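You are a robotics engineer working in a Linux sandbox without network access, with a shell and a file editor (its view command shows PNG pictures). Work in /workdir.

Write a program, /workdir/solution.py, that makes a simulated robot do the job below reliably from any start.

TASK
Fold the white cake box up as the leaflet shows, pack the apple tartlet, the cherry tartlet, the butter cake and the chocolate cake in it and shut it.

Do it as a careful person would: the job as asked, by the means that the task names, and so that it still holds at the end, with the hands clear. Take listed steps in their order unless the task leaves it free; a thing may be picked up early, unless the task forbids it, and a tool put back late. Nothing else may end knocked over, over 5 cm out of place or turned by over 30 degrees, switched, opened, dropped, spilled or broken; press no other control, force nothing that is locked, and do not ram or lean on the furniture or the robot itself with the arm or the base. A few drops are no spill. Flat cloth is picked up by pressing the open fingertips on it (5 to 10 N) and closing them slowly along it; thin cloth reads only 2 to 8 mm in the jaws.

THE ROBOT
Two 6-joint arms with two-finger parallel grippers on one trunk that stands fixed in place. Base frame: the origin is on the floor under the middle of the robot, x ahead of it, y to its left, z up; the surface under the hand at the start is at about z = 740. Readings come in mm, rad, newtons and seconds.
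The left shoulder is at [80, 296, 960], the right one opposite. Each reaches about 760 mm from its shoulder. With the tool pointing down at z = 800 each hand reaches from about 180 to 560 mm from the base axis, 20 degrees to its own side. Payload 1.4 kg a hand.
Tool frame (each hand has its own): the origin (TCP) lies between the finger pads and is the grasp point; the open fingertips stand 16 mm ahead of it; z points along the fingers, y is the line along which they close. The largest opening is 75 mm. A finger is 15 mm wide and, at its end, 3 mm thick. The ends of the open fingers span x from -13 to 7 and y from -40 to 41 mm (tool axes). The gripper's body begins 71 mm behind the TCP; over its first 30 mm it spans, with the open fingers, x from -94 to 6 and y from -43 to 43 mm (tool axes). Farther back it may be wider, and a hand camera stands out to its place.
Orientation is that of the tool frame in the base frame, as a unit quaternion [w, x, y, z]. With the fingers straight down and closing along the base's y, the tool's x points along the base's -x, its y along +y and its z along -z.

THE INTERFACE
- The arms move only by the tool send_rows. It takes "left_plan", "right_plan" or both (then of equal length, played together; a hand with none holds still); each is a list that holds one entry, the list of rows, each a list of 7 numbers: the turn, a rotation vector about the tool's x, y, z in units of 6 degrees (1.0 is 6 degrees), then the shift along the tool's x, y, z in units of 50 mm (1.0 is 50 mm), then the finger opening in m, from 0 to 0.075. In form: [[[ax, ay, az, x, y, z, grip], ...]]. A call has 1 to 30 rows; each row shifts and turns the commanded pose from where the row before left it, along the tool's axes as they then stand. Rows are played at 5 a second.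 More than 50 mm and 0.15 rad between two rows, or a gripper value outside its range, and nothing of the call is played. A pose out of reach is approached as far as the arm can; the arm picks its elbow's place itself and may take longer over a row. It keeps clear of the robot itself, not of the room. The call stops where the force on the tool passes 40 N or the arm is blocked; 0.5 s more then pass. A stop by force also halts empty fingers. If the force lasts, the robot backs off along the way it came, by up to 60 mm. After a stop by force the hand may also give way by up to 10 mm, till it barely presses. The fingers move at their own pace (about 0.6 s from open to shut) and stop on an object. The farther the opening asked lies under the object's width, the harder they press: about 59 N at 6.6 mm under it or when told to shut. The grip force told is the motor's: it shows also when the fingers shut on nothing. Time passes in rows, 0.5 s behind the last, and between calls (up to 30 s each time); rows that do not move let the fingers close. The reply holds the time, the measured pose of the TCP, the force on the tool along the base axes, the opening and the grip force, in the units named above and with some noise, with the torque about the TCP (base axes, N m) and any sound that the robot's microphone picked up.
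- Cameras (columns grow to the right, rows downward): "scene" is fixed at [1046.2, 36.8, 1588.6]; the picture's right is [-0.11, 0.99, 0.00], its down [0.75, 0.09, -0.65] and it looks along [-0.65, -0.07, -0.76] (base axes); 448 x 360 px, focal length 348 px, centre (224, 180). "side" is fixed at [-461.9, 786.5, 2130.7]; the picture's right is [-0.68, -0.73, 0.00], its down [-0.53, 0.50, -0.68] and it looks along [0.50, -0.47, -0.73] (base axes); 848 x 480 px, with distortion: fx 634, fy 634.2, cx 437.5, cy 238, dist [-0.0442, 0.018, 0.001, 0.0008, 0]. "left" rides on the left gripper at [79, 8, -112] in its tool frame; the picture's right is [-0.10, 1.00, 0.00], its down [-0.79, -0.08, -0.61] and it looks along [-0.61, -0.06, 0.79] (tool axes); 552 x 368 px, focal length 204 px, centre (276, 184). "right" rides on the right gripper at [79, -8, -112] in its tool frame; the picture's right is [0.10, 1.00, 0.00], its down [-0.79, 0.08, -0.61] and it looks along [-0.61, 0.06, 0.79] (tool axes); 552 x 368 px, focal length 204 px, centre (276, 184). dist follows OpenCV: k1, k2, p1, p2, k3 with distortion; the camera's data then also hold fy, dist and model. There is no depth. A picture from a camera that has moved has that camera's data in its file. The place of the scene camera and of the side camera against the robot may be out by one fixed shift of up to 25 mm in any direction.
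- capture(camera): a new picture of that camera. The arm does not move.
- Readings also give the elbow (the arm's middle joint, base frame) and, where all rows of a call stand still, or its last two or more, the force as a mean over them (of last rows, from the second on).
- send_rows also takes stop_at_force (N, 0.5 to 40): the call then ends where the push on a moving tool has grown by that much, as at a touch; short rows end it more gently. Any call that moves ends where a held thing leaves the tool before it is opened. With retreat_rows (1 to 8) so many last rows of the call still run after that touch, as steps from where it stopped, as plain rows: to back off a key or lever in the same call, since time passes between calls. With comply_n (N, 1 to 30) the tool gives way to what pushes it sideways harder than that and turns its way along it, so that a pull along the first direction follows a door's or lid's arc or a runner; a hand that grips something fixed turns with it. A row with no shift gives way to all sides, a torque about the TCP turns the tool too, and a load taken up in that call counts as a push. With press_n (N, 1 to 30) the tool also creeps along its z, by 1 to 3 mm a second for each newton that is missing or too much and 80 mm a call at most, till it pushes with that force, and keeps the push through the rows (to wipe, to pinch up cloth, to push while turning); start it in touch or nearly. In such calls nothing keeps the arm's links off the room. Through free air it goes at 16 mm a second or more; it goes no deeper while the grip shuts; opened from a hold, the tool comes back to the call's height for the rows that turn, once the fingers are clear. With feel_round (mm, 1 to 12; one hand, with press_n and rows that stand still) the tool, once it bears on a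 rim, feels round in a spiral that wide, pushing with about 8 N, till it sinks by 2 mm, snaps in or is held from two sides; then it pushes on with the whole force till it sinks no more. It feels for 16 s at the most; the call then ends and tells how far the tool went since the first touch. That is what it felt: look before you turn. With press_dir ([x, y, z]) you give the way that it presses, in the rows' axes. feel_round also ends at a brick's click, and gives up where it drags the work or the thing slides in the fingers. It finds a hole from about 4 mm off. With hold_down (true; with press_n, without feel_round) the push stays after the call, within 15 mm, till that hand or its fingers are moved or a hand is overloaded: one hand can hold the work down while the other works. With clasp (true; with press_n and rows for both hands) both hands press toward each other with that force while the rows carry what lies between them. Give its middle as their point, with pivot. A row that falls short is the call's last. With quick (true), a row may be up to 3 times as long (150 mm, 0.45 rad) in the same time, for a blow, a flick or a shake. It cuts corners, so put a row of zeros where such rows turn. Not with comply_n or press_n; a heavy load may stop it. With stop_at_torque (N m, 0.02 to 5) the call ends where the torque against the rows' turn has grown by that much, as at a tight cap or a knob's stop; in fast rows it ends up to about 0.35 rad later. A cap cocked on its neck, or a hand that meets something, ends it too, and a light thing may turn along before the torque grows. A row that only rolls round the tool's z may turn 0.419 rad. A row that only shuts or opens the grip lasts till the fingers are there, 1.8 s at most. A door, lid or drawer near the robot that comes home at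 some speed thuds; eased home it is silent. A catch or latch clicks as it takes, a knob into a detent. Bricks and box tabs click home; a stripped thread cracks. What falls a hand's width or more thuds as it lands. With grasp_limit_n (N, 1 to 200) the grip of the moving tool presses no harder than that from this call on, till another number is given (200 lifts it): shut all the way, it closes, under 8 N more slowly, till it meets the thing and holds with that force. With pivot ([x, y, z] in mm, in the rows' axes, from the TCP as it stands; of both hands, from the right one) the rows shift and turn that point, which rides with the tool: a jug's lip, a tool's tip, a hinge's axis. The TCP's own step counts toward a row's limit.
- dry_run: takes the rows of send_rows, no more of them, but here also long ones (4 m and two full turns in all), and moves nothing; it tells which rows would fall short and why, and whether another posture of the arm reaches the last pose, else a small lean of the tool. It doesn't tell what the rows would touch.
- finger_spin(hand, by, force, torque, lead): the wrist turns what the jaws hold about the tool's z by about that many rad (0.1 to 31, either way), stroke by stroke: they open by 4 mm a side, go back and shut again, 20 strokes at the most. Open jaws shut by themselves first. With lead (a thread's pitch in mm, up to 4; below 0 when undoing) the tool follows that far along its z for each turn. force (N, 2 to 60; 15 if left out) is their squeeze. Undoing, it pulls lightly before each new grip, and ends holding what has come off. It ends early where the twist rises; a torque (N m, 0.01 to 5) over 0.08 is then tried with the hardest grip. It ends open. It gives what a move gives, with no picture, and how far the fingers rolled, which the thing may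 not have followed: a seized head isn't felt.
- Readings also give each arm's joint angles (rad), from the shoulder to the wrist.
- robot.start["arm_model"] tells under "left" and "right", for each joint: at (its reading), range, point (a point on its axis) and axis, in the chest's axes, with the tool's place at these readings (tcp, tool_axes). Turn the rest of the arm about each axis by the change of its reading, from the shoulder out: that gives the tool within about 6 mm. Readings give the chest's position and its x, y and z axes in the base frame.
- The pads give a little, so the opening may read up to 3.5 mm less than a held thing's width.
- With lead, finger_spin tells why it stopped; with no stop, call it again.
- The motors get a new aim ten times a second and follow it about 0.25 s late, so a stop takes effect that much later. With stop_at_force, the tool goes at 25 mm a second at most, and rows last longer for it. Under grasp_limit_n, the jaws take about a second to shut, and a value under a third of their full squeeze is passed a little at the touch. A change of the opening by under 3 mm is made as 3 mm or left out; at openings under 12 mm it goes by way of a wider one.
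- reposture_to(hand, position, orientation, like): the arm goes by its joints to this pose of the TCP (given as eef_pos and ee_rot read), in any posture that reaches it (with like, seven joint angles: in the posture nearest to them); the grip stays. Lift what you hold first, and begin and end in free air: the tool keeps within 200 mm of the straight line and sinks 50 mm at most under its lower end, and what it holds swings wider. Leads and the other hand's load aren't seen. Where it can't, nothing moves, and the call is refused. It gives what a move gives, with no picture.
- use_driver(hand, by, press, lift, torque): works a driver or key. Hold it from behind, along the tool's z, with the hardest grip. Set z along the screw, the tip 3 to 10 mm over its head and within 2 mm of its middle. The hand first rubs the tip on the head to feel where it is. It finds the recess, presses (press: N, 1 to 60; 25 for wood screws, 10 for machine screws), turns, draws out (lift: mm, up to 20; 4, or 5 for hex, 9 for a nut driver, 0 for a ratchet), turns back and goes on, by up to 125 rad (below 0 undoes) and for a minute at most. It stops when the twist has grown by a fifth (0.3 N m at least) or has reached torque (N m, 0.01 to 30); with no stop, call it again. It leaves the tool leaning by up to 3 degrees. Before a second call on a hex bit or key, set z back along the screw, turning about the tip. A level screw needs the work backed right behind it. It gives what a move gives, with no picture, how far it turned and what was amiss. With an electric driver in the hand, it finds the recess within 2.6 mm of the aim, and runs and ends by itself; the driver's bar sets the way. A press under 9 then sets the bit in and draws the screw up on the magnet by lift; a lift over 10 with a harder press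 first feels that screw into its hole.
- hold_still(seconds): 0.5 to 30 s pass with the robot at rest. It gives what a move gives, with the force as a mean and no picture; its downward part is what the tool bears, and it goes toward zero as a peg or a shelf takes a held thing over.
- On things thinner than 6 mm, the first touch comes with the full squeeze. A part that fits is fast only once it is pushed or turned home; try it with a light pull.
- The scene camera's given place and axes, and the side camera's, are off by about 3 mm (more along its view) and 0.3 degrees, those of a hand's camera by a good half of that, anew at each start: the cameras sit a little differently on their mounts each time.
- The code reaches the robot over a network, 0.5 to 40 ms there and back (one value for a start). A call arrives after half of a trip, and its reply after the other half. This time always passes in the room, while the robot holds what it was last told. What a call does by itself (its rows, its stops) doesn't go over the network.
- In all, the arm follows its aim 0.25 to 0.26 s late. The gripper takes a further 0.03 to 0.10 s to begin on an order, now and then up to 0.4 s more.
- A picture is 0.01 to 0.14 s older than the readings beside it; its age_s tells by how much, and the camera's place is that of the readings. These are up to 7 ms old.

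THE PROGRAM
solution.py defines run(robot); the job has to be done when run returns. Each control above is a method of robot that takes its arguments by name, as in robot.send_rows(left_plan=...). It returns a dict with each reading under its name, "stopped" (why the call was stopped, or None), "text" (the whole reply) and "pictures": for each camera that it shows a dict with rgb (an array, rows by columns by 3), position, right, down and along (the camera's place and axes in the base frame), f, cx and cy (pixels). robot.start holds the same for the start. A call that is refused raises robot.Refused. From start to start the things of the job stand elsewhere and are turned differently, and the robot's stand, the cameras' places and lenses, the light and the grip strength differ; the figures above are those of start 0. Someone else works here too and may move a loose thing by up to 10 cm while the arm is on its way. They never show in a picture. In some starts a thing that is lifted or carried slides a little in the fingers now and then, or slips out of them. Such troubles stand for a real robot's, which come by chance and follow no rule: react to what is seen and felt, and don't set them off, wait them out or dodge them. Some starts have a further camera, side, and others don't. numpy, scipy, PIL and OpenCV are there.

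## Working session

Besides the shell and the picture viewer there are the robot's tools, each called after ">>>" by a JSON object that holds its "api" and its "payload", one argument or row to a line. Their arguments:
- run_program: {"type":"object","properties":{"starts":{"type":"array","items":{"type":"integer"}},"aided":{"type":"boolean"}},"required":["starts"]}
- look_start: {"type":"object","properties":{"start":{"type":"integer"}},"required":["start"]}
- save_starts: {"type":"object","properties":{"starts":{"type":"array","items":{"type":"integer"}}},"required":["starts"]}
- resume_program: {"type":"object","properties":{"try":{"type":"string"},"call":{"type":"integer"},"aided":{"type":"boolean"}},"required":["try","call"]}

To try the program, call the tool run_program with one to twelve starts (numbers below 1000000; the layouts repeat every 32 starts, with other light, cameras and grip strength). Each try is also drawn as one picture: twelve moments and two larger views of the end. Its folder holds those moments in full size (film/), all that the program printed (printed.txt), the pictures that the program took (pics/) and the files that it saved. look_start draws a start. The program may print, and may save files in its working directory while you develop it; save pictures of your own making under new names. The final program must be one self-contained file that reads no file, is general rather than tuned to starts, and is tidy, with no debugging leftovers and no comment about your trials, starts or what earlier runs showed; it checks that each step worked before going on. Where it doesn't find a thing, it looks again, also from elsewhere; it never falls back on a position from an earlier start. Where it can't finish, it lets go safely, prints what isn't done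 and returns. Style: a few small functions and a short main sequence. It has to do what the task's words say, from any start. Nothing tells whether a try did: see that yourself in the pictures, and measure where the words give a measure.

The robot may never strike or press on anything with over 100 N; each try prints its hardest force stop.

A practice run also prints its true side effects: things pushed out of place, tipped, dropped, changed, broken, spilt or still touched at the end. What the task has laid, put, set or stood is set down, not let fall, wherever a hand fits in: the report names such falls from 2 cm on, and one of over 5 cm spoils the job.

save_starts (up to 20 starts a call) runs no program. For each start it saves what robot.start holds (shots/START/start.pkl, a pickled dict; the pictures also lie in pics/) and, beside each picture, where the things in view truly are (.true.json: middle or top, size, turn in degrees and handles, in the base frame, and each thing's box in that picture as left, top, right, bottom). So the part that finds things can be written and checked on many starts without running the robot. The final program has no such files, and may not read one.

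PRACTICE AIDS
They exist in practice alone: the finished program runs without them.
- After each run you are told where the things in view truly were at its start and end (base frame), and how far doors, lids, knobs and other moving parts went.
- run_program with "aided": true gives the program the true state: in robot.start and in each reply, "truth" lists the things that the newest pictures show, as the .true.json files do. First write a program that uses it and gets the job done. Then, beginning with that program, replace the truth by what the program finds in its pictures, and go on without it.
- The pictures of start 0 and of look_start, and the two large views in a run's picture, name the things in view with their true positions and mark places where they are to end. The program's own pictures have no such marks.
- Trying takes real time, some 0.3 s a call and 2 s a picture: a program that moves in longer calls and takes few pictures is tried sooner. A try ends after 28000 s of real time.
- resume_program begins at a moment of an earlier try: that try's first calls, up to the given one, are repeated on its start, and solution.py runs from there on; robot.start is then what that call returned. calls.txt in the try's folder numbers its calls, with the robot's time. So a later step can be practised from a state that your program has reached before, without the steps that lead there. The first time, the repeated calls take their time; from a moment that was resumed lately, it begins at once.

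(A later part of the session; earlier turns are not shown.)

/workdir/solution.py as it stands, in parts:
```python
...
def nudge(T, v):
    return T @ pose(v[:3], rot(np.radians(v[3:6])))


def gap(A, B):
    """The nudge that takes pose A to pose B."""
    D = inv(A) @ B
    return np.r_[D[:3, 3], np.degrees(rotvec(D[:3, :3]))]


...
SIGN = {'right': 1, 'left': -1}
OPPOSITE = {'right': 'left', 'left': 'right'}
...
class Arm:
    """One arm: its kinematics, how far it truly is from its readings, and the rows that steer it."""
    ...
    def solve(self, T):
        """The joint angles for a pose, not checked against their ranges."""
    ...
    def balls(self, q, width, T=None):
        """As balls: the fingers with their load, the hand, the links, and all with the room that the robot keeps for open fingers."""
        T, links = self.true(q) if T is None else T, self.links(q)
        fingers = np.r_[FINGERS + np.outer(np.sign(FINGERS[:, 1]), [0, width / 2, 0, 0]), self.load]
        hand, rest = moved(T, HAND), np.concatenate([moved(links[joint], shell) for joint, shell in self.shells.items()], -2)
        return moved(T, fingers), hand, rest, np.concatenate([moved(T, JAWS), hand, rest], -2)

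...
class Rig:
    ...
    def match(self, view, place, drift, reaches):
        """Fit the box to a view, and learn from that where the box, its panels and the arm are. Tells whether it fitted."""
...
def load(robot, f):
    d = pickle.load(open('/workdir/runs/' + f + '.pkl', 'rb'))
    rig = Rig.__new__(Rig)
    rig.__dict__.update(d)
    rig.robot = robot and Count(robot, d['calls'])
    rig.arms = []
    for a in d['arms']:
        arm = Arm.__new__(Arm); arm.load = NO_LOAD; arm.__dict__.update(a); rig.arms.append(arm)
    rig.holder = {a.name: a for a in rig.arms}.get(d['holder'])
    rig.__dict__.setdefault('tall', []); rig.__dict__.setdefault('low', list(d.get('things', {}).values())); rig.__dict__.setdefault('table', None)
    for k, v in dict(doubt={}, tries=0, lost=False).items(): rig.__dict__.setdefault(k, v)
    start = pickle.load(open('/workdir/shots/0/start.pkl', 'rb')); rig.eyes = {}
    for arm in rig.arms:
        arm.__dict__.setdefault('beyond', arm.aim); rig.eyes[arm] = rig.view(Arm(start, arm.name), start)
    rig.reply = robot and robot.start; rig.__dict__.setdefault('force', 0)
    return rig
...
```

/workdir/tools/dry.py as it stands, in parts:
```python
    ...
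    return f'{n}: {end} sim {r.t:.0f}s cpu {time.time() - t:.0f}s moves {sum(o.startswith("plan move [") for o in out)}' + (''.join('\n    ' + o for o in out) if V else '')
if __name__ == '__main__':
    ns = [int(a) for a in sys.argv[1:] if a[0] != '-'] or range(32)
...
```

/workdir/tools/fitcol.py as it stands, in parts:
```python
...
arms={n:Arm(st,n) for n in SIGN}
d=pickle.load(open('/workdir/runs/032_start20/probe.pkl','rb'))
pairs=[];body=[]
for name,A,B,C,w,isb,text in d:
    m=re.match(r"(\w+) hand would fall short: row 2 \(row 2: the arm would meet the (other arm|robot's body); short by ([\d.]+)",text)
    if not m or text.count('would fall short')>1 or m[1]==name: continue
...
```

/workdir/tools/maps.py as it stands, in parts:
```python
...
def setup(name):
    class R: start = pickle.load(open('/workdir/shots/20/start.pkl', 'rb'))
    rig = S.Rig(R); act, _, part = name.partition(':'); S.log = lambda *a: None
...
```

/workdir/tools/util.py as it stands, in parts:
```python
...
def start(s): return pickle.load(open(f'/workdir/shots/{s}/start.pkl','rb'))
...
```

```bash
cd /workdir && cat > tools/fitcol4.py <<'E'
import sys; sys.path.insert(0,'/workdir')
from solution import *
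st=pickle.load(open('/workdir/shots/20/start.pkl','rb'))
arms={n:Arm(st,n) for n in SIGN}
names=['jaw']*8+['cam','c1','c2','g1','g2','g3']+['body']*9+['w0','w1','w2','w3','f0','f1','f2','f3']+['u']*5
def data(f):
    pairs=[]; kinds=collections.Counter()
    for name,A,B,C,w,isb,text in pickle.load(open(f,'rb')):
        m=re.match(r"(\w+) hand would fall short: row 2 \(row 2: the arm would meet the (other arm|robot's body); short by ([\d.]+)",text)
        a,b=arms[name],arms[OPPOSITE[name]]
        if not m or text.count('would fall short')>1 or m[1]==name or m[2]!='other arm': kinds[re.sub(r'[\d.]+','',text)[:70]]+=1; continue
        L=np.linalg.norm(C[:3,3]-B[:3,3]); fr=1-float(m[3])/L
        if fr<0.03: kinds['start']+=1; continue
        pairs.append((a,A,b,nudge(B,gap(B,C)*fr),w))
    return pairs,kinds
if __name__=='__main__':
  for f in ('/workdir/runs/032_start20/probe.pkl',sys.argv[1]):
    pairs,kinds=data(f); print(len(pairs),kinds.most_common(4)); by=collections.defaultdict(list)
    for a,A,b,B,w in pairs:
        P,Q=a.balls(a.solve(A),0,A)[3],b.balls(b.solve(B),0,B)[3]
        D=cdist(P[:,:3],Q[:,:3])-P[:,3:]-Q[:,3]; i,j=np.unravel_index(D.argmin(),D.shape); by[tuple(sorted((names[i][0],names[j][0])))].append(D.min())
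    for k,v in sorted(by.items()):
        if len(v)>4: print(k,len(v),np.percentile(v,[0,10,50,90,100]))
E
python3 tools/fitcol4.py runs/$(ls runs | tail -1)/probe.pkl
```

```text
465 [("left hand would fall short: row  (row : the arm would meet the robot's", 103), ("right hand would fall short: row  (row : the arm would meet the robot'", 100), ('left hand would fall short: row ,  (row : the arm would meet the robot', 70), ('every row is in reach', 68)]
('b', 'b') 5 [-31.  -28.9 -13.5 -12.2 -11.6]
('b', 'c') 15 [-33.2 -32.4 -19.2  -5.7  -3.3]
('b', 'g') 5 [-29.8 -29.6 -24.3 -19.6 -18.2]
('b', 'j') 38 [-24.4 -22.7 -14.8  -3.8   0.6]
('b', 'w') 14 [-17.5 -12.3  -1.1   3.3   8.8]
('c', 'c') 5 [-31.4 -25.4 -14.8 -10.7  -9.4]
('c', 'g') 13 [-41.5 -40.2 -23.2  -6.9  -4.6]
('c', 'j') 13 [-25.9 -22.2 -13.8  -3.5   4.7]
('c', 'w') 14 [-23.1 -21.4 -13.3  -5.1  -2.3]
('f', 'j') 36 [-9.6 -3.8  2.7 19.  29.8]
('f', 'w') 33 [-11.   -6.    0.8  21.5  28.2]
('g', 'j') 35 [-34.2 -26.8 -15.2  -2.2   2.3]
('g', 'w') 22 [-38.4 -28.5 -15.6  -1.7   4.6]
('j', 'j') 17 [-18.6 -14.9  -8.1  -0.2   1.4]
('j', 'w') 132 [-16.2  -6.6  -0.1   4.   11.7]
('w', 'w') 66 [-14.4 -10.   -4.4   1.3   7. ]
736 [('every row is in reach', 107), ('left hand would fall short: row  (row : the arm would meet the other a', 31), ('left hand would fall short: row ,  (row : the arm would meet the other', 24), ('left hand would fall short: row ,  (row : the arm would meet the robot', 1)]
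('b', 'j') 12 [-25.3 -22.4  -8.9  -2.    0.5]
('b', 'w') 11 [-15.1 -13.3  -0.5   7.6  10.4]
('c', 'w') 33 [-24.3 -18.9  -9.5   2.   23.7]
('f', 'j') 30 [-6.3 -2.8  1.4 16.8 30.9]
('f', 'w') 288 [-12.8  -6.2   5.7  26.3  33.6]
('g', 'j') 9 [-26.6 -12.8  -6.4  -2.1  -2. ]
('g', 'w') 7 [-23.1 -22.5 -10.5   3.3   7.2]
('j', 'j') 5 [-16.4 -14.   -5.9  -2.9  -0.9]
('j', 'w') 142 [-12.8  -6.8  -0.7   5.1  12.2]
('u', 'w') 10 [-3.5 -1.   5.9  9.1 12.3]
('w', 'w') 172 [-14.9  -8.9  -3.5   2.6   7.7]
```

```bash
cd /workdir && wc -l src/*.py && ls runs | tail -20
```

```text
  128 src/a_geo.py
   74 src/b_box.py
  164 src/c_arm.py
  168 src/d_vis.py
  111 src/dbg.py
  232 src/e_rig.py
  101 src/f_find.py
  250 src/g_plan.py
  258 src/h_fold.py
   93 src/i_pack.py
  123 src/j_shut.py
   52 src/k_main.py
 1754 total
048_start9
049_start4
050_start4
051_start4
052_start4
053_start1
053_start10
053_start11
053_start12
053_start13
053_start2
053_start3
053_start4
053_start6
053_start7
053_start8
053_start9
054_start4
055_start4
056_start20
```

```bash
cd /workdir && cat src/a_geo.py src/b_box.py src/c_arm.py
```

```text
import collections
import contextlib
import functools
import itertools
import re

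import cv2
import numpy as np
from scipy.sparse.csgraph import dijkstra
from scipy.spatial import KDTree
from scipy.spatial.distance import cdist

# Lengths are in mm, angles in degrees (joints: rad), forces in N. Poses are 4 x 4 matrices;
# the arm's kinematics and the distances also take stacks of them.
TABLE = 740.0
X, Y, Z = EYE = np.eye(3)
DOWN = np.diag([-1.0, 1, -1])
TIP = np.array([1.0, 0, 16])


class Trouble(Exception):
    """A step did not work out."""


def rot(v):
    return cv2.Rodrigues(np.asarray(v, float))[0]


def rotvec(R):
    return cv2.Rodrigues(np.ascontiguousarray(R))[0].ravel()


def turn(axis, degrees):
    return rot(np.radians(degrees) * np.asarray(axis, float))


def pose(p, R=EYE):
    T = np.eye(4)
    T[:3, :3], T[:3, 3] = R, p
    return T


def on_table(x, y, yaw=0):
    return pose([x, y, TABLE], turn(Z, yaw))


def swing(point, axis, degrees):
    """The motion that turns about an axis through a point."""
    R = turn(axis, degrees)
    return pose((EYE - R) @ point, R)


def inv(T):
    return pose(-T[:3, :3].T @ T[:3, 3], T[:3, :3].T)


def apply(T, points):
    return np.asarray(points) @ T[:3, :3].T + T[:3, 3]


def nudge(T, v):
    return T @ pose(v[:3], rot(np.radians(v[3:6])))


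def gap(A, B):
    """The nudge that takes pose A to pose B."""
    D = inv(A) @ B
    return np.r_[D[:3, 3], np.degrees(rotvec(D[:3, :3]))]


def line(A, B, step=15.0, angle=5.0):
    d = gap(A, B)
    n = int(max(np.linalg.norm(d[:3]) / step, np.linalg.norm(d[3:]) / angle)) + 1
    return [nudge(A, d * (k + 1) / n) for k in range(n)]


def square(M):
    u, _, vt = np.linalg.svd(np.array(M, float))
    return u @ vt


def unit(v):
    return np.asarray(v, float) / np.linalg.norm(v)


def wrap(degrees):
    return (degrees + 180) % 360 - 180


def tool_at(place, R, tip=TIP):
    """The tool's pose with orientation R and its point tip at the place given."""
    return pose(np.asarray(place, float) - R @ tip, R)


def backed(T, by):
    return T @ pose([0, 0, -by])


def block(T, low, high):
    """An obstacle: the cuboid between two corners in the frame T."""
    low, high = np.array(low, float), np.array(high, float)
    return np.c_[inv(T @ pose((low + high) / 2))[:3], (high - low) / 2]


def moved(T, balls):
    """Balls (x, y, z, radius) taken along by a pose."""
    return balls @ np.swapaxes(T * np.c_[np.ones((4, 3)), [0, 0, 0, 1]], -1, -2) + T[..., None, :, 3] * [1, 1, 1, 0]


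def room(balls, blocks):
    """Least distance between balls and blocks."""
    blocks, balls = np.float32(blocks).reshape(-1, 3, 5), np.float32(balls)
    x, y, z = (np.abs(balls[..., :3] @ blocks[:, k, :3].T + blocks[:, k, 3]) - blocks[:, k, 4] for k in range(3))
    deep = np.maximum(np.maximum(x, y), z)
    far = np.sqrt(sum(np.maximum(d, 0) ** 2 for d in (x, y, z))) + np.minimum(deep, 0)
    return (far - balls[..., 3:]).min((-1, -2), initial=1e3)


def apart(balls, others):
    """Least distance between two sets of balls."""
    far = cdist(balls[..., :3].reshape(-1, 3), others[:, :3]) - others[:, 3]
    return (far.min(1, initial=1e3).reshape(balls.shape[:-1]) - balls[..., 3]).min(-1)


def screwed(twist, angles):
    """The turns by these angles (rad) about the axis of a twist matrix."""
    angles = np.asarray(angles)[..., None, None]
    return np.eye(twist.shape[-1]) + np.sin(angles) * twist + (1 - np.cos(angles)) * (twist @ twist)
# The blank in its own frame: origin under the middle of the floor, x to the right side, y to the lid.
def mirrored(half):
    return half + [(-x, y) for x, y in half[::-1]]


def blank():
    """Each panel's parent, a point and the axis of its crease, and its outline."""
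    panels = {
        'floor': (None, None, None, mirrored([(86.5, -74), (86.5, 74)])),
        'front': ('floor', -74 * Y, -X, mirrored([(86.5, -121), (86.5, -74)])),
        'top': ('front', -121 * Y, -X, mirrored([(83.5, -128), (83.5, -121)])),
        'inner': ('top', -128 * Y, -X, mirrored([(30, -171.5), (31, -174.5), (64, -174.5), (65, -171.5), (81.3, -171.5), (83.7, -128)])),
        'back': ('floor', 74 * Y, X, mirrored([(86.5, 74), (86.5, 120.7)])),
        'lid': ('back', 120.7 * Y, X, mirrored([(83, 120.7), (83, 259)])),
        'flap': ('lid', 259 * Y, X, mirrored([(77.5, 259), (66, 297.5)])),
    }
    for hand, s in SIGN.items():
        side = hand + ' side'
        for name, parent, point, axis, outline in (
            (side, 'floor', s * 86.5 * X, -s * Y, [(86.5, -70.7), (134, -70.7), (134, 70.7), (86.5, 70.7)]),
            (hand + ' front ear', side, -70.7 * Y, -X, [(88.5, -129.5), (122, -129.5), (132, -111), (132, -70.7), (88.5, -70.7)]),
            (hand + ' back ear', side, 70.7 * Y, X, [(89, 70.7), (132, 70.7), (132, 105), (122, 124), (89, 124)]),
            (hand + ' wing', 'lid', s * 82 * X, -s * Y, [(82, 124.5), (98, 133.5), (111, 150), (121.5, 170), (121.5, 237), (82, 252)]),
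        ):
            panels[name] = parent, point, axis, [(s * x, y) for x, y in outline][::s]
    return panels


SIGN = {'right': 1, 'left': -1}
OPPOSITE = {'right': 'left', 'left': 'right'}
PANELS = blank()
SIDES, WINGS = ([f'{hand} {kind}' for hand in SIGN] for kind in ('side', 'wing'))
SLOTS = [[(s * 47.5 + a, -67 + b) for a, b in ((-18.3, -2.2), (-18.3, 2.2), (18.3, 2.2), (18.3, -2.2))] for s in (1, -1)]
SKIN = 1.5
MOVES = 'dx', 'dy', 'lift', 'spin', 'roll', 'pitch'


def panel_poses(box, state):
    """A state holds the creases' angles, and how the floor is moved from its place: dx, dy, lift, spin, roll (right end up), pitch (back end up)."""
    dx, dy, lift, spin, roll, pitch = (state.get(key, 0) for key in MOVES)
    poses = {'floor': box @ pose([dx, dy, lift + SKIN], turn(Z, spin)) @ swing(-86.5 * np.sign(roll) * X, -Y, roll) @ swing(-74 * np.sign(pitch) * Y, X, pitch)}
    for name, (parent, point, axis, _) in PANELS.items():
        if parent:
            poses[name] = poses[parent] @ swing(point, axis, state.get(name, 0))
    return poses


def sweep(*stops, step=5.0):
    """The states on the way through the stops; each stop names only what changes."""
    states = [stops[0]]
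    for stop in stops[1:]:
        last = states[-1]
        change = {key: stop[key] - last.get(key, 0) for key in stop}
        n = int(max(abs(by) / (3 if key in MOVES[:3] else 1) for key, by in change.items()) / step) + 1
        states += [{**last, **{key: stop[key] - by * (n - 1 - k) / n for key, by in change.items()}} for k in range(n)]
    return states


def bricks():
    """The panels as blocks in the flat blank. A wing tapers, so it takes three."""
    for name, (_, point, _, outline) in PANELS.items():
        s = np.sign(outline[0][0])
        for corners in [[(s * 82, a), (s * x, b)] for x, a, b in ((94, 127, 250), (107, 138, 245), (121.5, 160, 240))] if 'wing' in name else [outline]:
            yield name, block(np.eye(4), [*np.min(corners, 0), -SKIN], [*np.max(corners, 0), SKIN])


BRICK_NAMES, BRICKS = (np.array(column) for column in zip(*bricks()))


def panel_blocks(box, angles):
    poses = {name: inv(T) for name, T in panel_poses(box, angles).items()}
    return np.dstack([BRICKS[:, :, :4] @ [poses[name] for name in BRICK_NAMES], BRICKS[:, :, 4]])


def finger_balls():
    balls = []
    for h, thick in ((1, 2.2), (8, 3.7), (16, 5.4), (25, 7.3), (35, 9.5), (47, 15), (60, 23), (72, 28)):
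        for x in np.linspace(6 - thick / 2, min(-4 - h, 30 - 1.6 * h) + thick / 2, 2 + h // 14):
            balls += [(x, s * thick / 2, 16 - h, thick / 2) for s in (1, -1)]
    return np.array(balls)


FINGERS = finger_balls()
HAND = np.array([(79, 0, -112, 24), (42, 0, -115, 12), (12, 0, -115, 12), (-44, -38, -125, 27), (-44, 38, -125, 27), (-44, 0, -140, 34)]
                + [(x, y, -82, 17) for x in (-78, -44, -10) for y in (-28, 0, 28)], float)
JAWS = np.array([(x, s * y, z, 12) for s in (1, -1) for x, y, z in ((-86, 52, -56), (-45, 52, -42), (-4, 56, -52), (-5, 44, 8))], float)
# The links' balls: how far along the link from its joint, how far out from it, radius.
LINKS = {3: np.array([(70, 0, 34), (60, 70, 34), (83, 72, 34), (0, 0, 48)]),
         2: np.array([(220, 8, 41), (155, 30, 36), (90, 37, 42), (20, 30, 60)]),
         1: np.array([(along, 0, 42) for along in (200, 150, 100, 50, 0)])}
NO_LOAD = np.zeros((0, 4))
STAND = [block(np.eye(4), (-90, -430, 790), (165, 430, 851)), block(np.eye(4), (-120, -80, 0), (60, 80, 1600))]


class Arm:
    """One arm: its kinematics, how far it truly is from its readings, and the rows that steer it."""

    # The unknown errors: joint offsets, sag per N m, play of the wrist, gain of two joints, base pose,
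    # camera mount, and what is left over at a single picture.
    SPREAD = np.r_[1, 1.5, 1.5, 2.5, 2.5, 4, 0.07, 0.1, 0.3, 0.4, 0.3, 1.0, 0.5, 4, 4, 4, 0.6, 1, 0.3, np.repeat([1.7, 0.2, 0.9, 0.2], 3)]
    TYPICAL = np.r_[np.zeros(6), 0.03, 0.05, 0.5, 0.5, 0.25, np.zeros(20)]
    STIFFNESS = np.array([80, 80, 80, 10, 10, 10])
    MASS = np.array([0, 1.5, 1.0, 0.47, 0.37, 0.55])
    FRICTION = np.radians([0.18, 0.7, 0.5, 0.33, 0.38, 0.42])
    DROOP = np.radians([0, 0.3, -0.3, 0, 0, 0])

    def __init__(self, start, name):
        model = start['arm_model'][name]
        self.name = name
        self.used = [i for i, a in enumerate(model['axis']) if np.any(a)]
        chest = pose(start['chest position'], square(start['chest axes']).T)
        self.at, self.range, point, axis = (np.array(model[k], float)[self.used] for k in ('at', 'range', 'point', 'axis'))
        self.point, self.axis = apply(chest, point), np.array([chest[:3, :3] @ unit(a) for a in axis])
        self.point[4] = self.point[5] + self.axis[5] * (self.axis[5] @ (self.point[4] - self.point[5]))
        self.tool = chest @ pose(model['tcp'], square(model['tool_axes']).T)
        self.twist = np.array([np.r_[np.c_[np.cross(EYE, a), np.cross(p, a)], np.zeros((1, 4))] for p, a in zip(self.point, self.axis)])
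        self.shells = {joint: np.c_[self.point[joint] + link[:, :2] @ [along, np.cross(along, self.axis[joint])], link[:, 2]]
                       for joint, link in LINKS.items() for along in [unit(self.point[joint + 1] - self.point[joint])]}
        self.errors = self.TYPICAL.copy()
        self.hear(start)
        self.rebase()
        self.grip, self.load = self.width, NO_LOAD

    def links(self, q):
        """How each link has moved from where the model has it."""
        return list(itertools.accumulate(np.moveaxis(screwed(self.twist, q - self.at), -3, 0), np.matmul))

    def chain(self, q):
        """The tool's pose as it is read."""
        return self.links(q)[5] @ self.tool

    def solve(self, T):
        """The joint angles for a pose, not checked against their ranges."""
        (across, bend, roll), hats = self.axis[[1, 4, 5]], self.twist[:, :3, :3]
        out, M = hats[1] @ Z, T @ inv(self.tool)
        flat = lambda v: v @ out + 1j * v[..., 2]
        wrist = M[..., :3, :] @ np.r_[self.point[4], 1] - self.point[0]
        yaw = np.arctan2(wrist @ across, wrist @ out) * self.axis[0, 2]
        back = screwed(hats[0], -yaw)
        R = back @ M[..., :3, :3]
        tilt = (np.arccos(roll @ across) - np.arccos(np.clip(R @ roll @ across, -1, 1))) * np.sign(hats[4] @ roll @ across)
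        pitch = np.angle(flat(screwed(hats[4], tilt) @ roll) / flat(R @ roll))
        rest = screwed(hats[4], -tilt) @ screwed(hats[1], -pitch) @ R @ bend
        spin = np.arctan2(rest @ hats[4].T @ roll, rest @ bend)
        shoulder, upper, fore, last = flat(np.diff(self.point[:5], axis=0))
        reach = flat((back @ wrist[..., None])[..., 0]) - shoulder - last * np.exp(-1j * pitch)
        fold = np.arccos(np.clip((abs(reach) ** 2 - abs(upper) ** 2 - abs(fore) ** 2) / (2 * abs(upper * fore)), -1, 1)) + np.angle(fore / upper)
        lift = np.angle((upper + fore * np.exp(-1j * fold)) / reach)
        return np.angle(np.exp(1j * (self.at + np.stack([yaw, lift, fold, pitch - lift - fold, tilt, spin], -1))))

    def slack(self, q):
        """Degrees left to the nearest joint limit or to a stretched elbow."""
        return np.degrees(np.minimum(np.minimum(q - self.range[:, 0], self.range[:, 1] - q).min(-1), q[..., 2] - 0.45))

    def levers(self, q, masses, way):
        """The torque on each joint, in N m, of forces along one direction at points (x, y, z, 1) times their size that ride on the links."""
        links = np.stack(self.links(q), -3)
        beyond = np.flip(np.cumsum(np.flip(links @ masses[..., None], -3), -3), -3)
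        R, local = links[..., :3, :3], beyond[..., :3, :] - links[..., :3, 3:] * beyond[..., 3:, :]
        speeds = self.twist[:, :3, :3] @ (np.swapaxes(R, -1, -2) @ local) + self.twist[:, :3, 3:] * beyond[..., 3:, :]
        return (R @ speeds)[..., 0] @ way / 1000

    def bend(self, q, x):
        """How far the joints truly are from their readings q, given the errors x."""
        middles = np.r_[(self.point[:-1] + self.point[1:]) / 2, [apply(self.tool, [-40, 0, -100])]]
        load = self.levers(q, self.MASS[:, None] * np.c_[middles, np.ones(6)], -9.81 * Z)
        d = x[:6] + np.r_[0, x[6:10], 0] * load + np.r_[x[11], 0, 0, 0, x[12], 0] * (q - [0.5, 0, 0, 0, 1.57, 0])
        d[..., 3] += x[10] * np.tanh(load[..., 3] / 0.05)
        return np.radians(d)

    def base(self, x):
        return nudge(pose(self.point[0]), x[13:19]) @ pose(-self.point[0])

    def true(self, q=None, x=None):
        """Where the tool truly is at the readings q."""
        q, x = self.q if q is None else q, self.errors if x is None else x
        return nudge(self.base(x) @ self.chain(q + self.bend(q, x)), x[25:31])

    def joints(self, T):
        """The readings at which the tool truly is at T."""
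        x = self.errors
        real = self.solve(inv(self.base(x)) @ T @ inv(nudge(np.eye(4), x[25:31])))
        return real - self.bend(real, x)

    def balls(self, q, width, T=None):
        """As balls: the fingers with their load, the hand, the links, and all with the room that the robot keeps for open fingers."""
        T, links = self.true(q) if T is None else T, self.links(q)
        fingers = np.r_[FINGERS + np.outer(np.sign(FINGERS[:, 1]), [0, width / 2, 0, 0]), self.load]
        hand, rest = moved(T, HAND), np.concatenate([moved(links[joint], shell) for joint, shell in self.shells.items()], -2)
        return moved(T, fingers), hand, rest, np.concatenate([moved(T, JAWS), hand, rest], -2)

    def leaning(self, place, lean, yaw, way=0):
        """The orientation for fingers at a place, turned by yaw, that lean toward the arm's base or by way beside it."""
        away = np.degrees(np.arctan2(*(place - self.point[0])[1::-1]))
        return turn(turn(Z, away + way) @ Y, -lean) @ turn(Z, away + yaw) @ DOWN

    def hear(self, reply):
        w, *v = reply[self.name + '_ee_rot']
        self.read = pose(reply[self.name + '_eef_pos'], rot(2 * np.arctan2(np.linalg.norm(v), w) * unit(v)))
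        self.q = (np.array(reply[self.name + '_joint angles'])[self.used] + self.solve(self.read)) / 2
        self.width, self.force = reply[self.name + '_width'], np.array(reply[self.name + '_force'])

    def rebase(self):
        self.sent, self.aim, self.beyond, self.lead = self.read, self.q, self.q, np.zeros(6)

    def settle(self):
        """In free air: if the joints are not where they were sent, work out again what the robot was last told."""
        astray = np.any(np.abs(self.q - self.aim) > 2 * self.FRICTION + 0.006)
        if astray:
            self.sent = self.chain(self.q + self.lead * self.FRICTION - self.DROOP)
        return astray

    def give(self, q, push):
        """How far the joints must be sent beyond q for the tips to push as asked."""
        return self.levers(q, np.outer(np.arange(6) == 5, [*apply(self.tool, TIP), 1]), push) / self.STIFFNESS

    def lag(self, way):
        """The push along a direction that the tips lack to reach their aim."""
        give = self.give(self.q, way)
        return (give * self.STIFFNESS) @ (self.aim - self.q) / (give ** 2 @ self.STIFFNESS)

    def strength(self, q, way):
        """The hardest push along a direction for which the robot does not yet take the arm for blocked."""
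        give = self.give(q, way)
        change = self.chain(q + give) - self.chain(q)
        return np.min([0.17 / np.abs(give).max(-1), 135 / np.linalg.norm(change[..., 3], axis=-1), 0.4 / np.linalg.norm(change[..., :3], axis=(-1, -2))], 0)

    def row(self, q, grip, push):
        """The row that takes the joints to q. It leads them by what friction holds back and by the push."""
        q = np.clip(q, *self.range.T)
        self.lead = np.clip(self.lead + (q - self.aim) / 0.006, -1, 1)
        self.aim, self.beyond, self.grip = q, q + self.give(q, push), grip
        d = gap(self.sent, self.chain(np.clip(self.beyond + self.lead * self.FRICTION - self.DROOP, *self.range.T)))
        d /= max(1, np.linalg.norm(d[:3]) / 49, np.linalg.norm(d[3:]) / 8.5)
        self.sent = nudge(self.sent, d)
        return [*map(float, d[3:] / 6), *map(float, d[:3] / 50), float(np.clip(grip, 0, 75) / 1000)]
```

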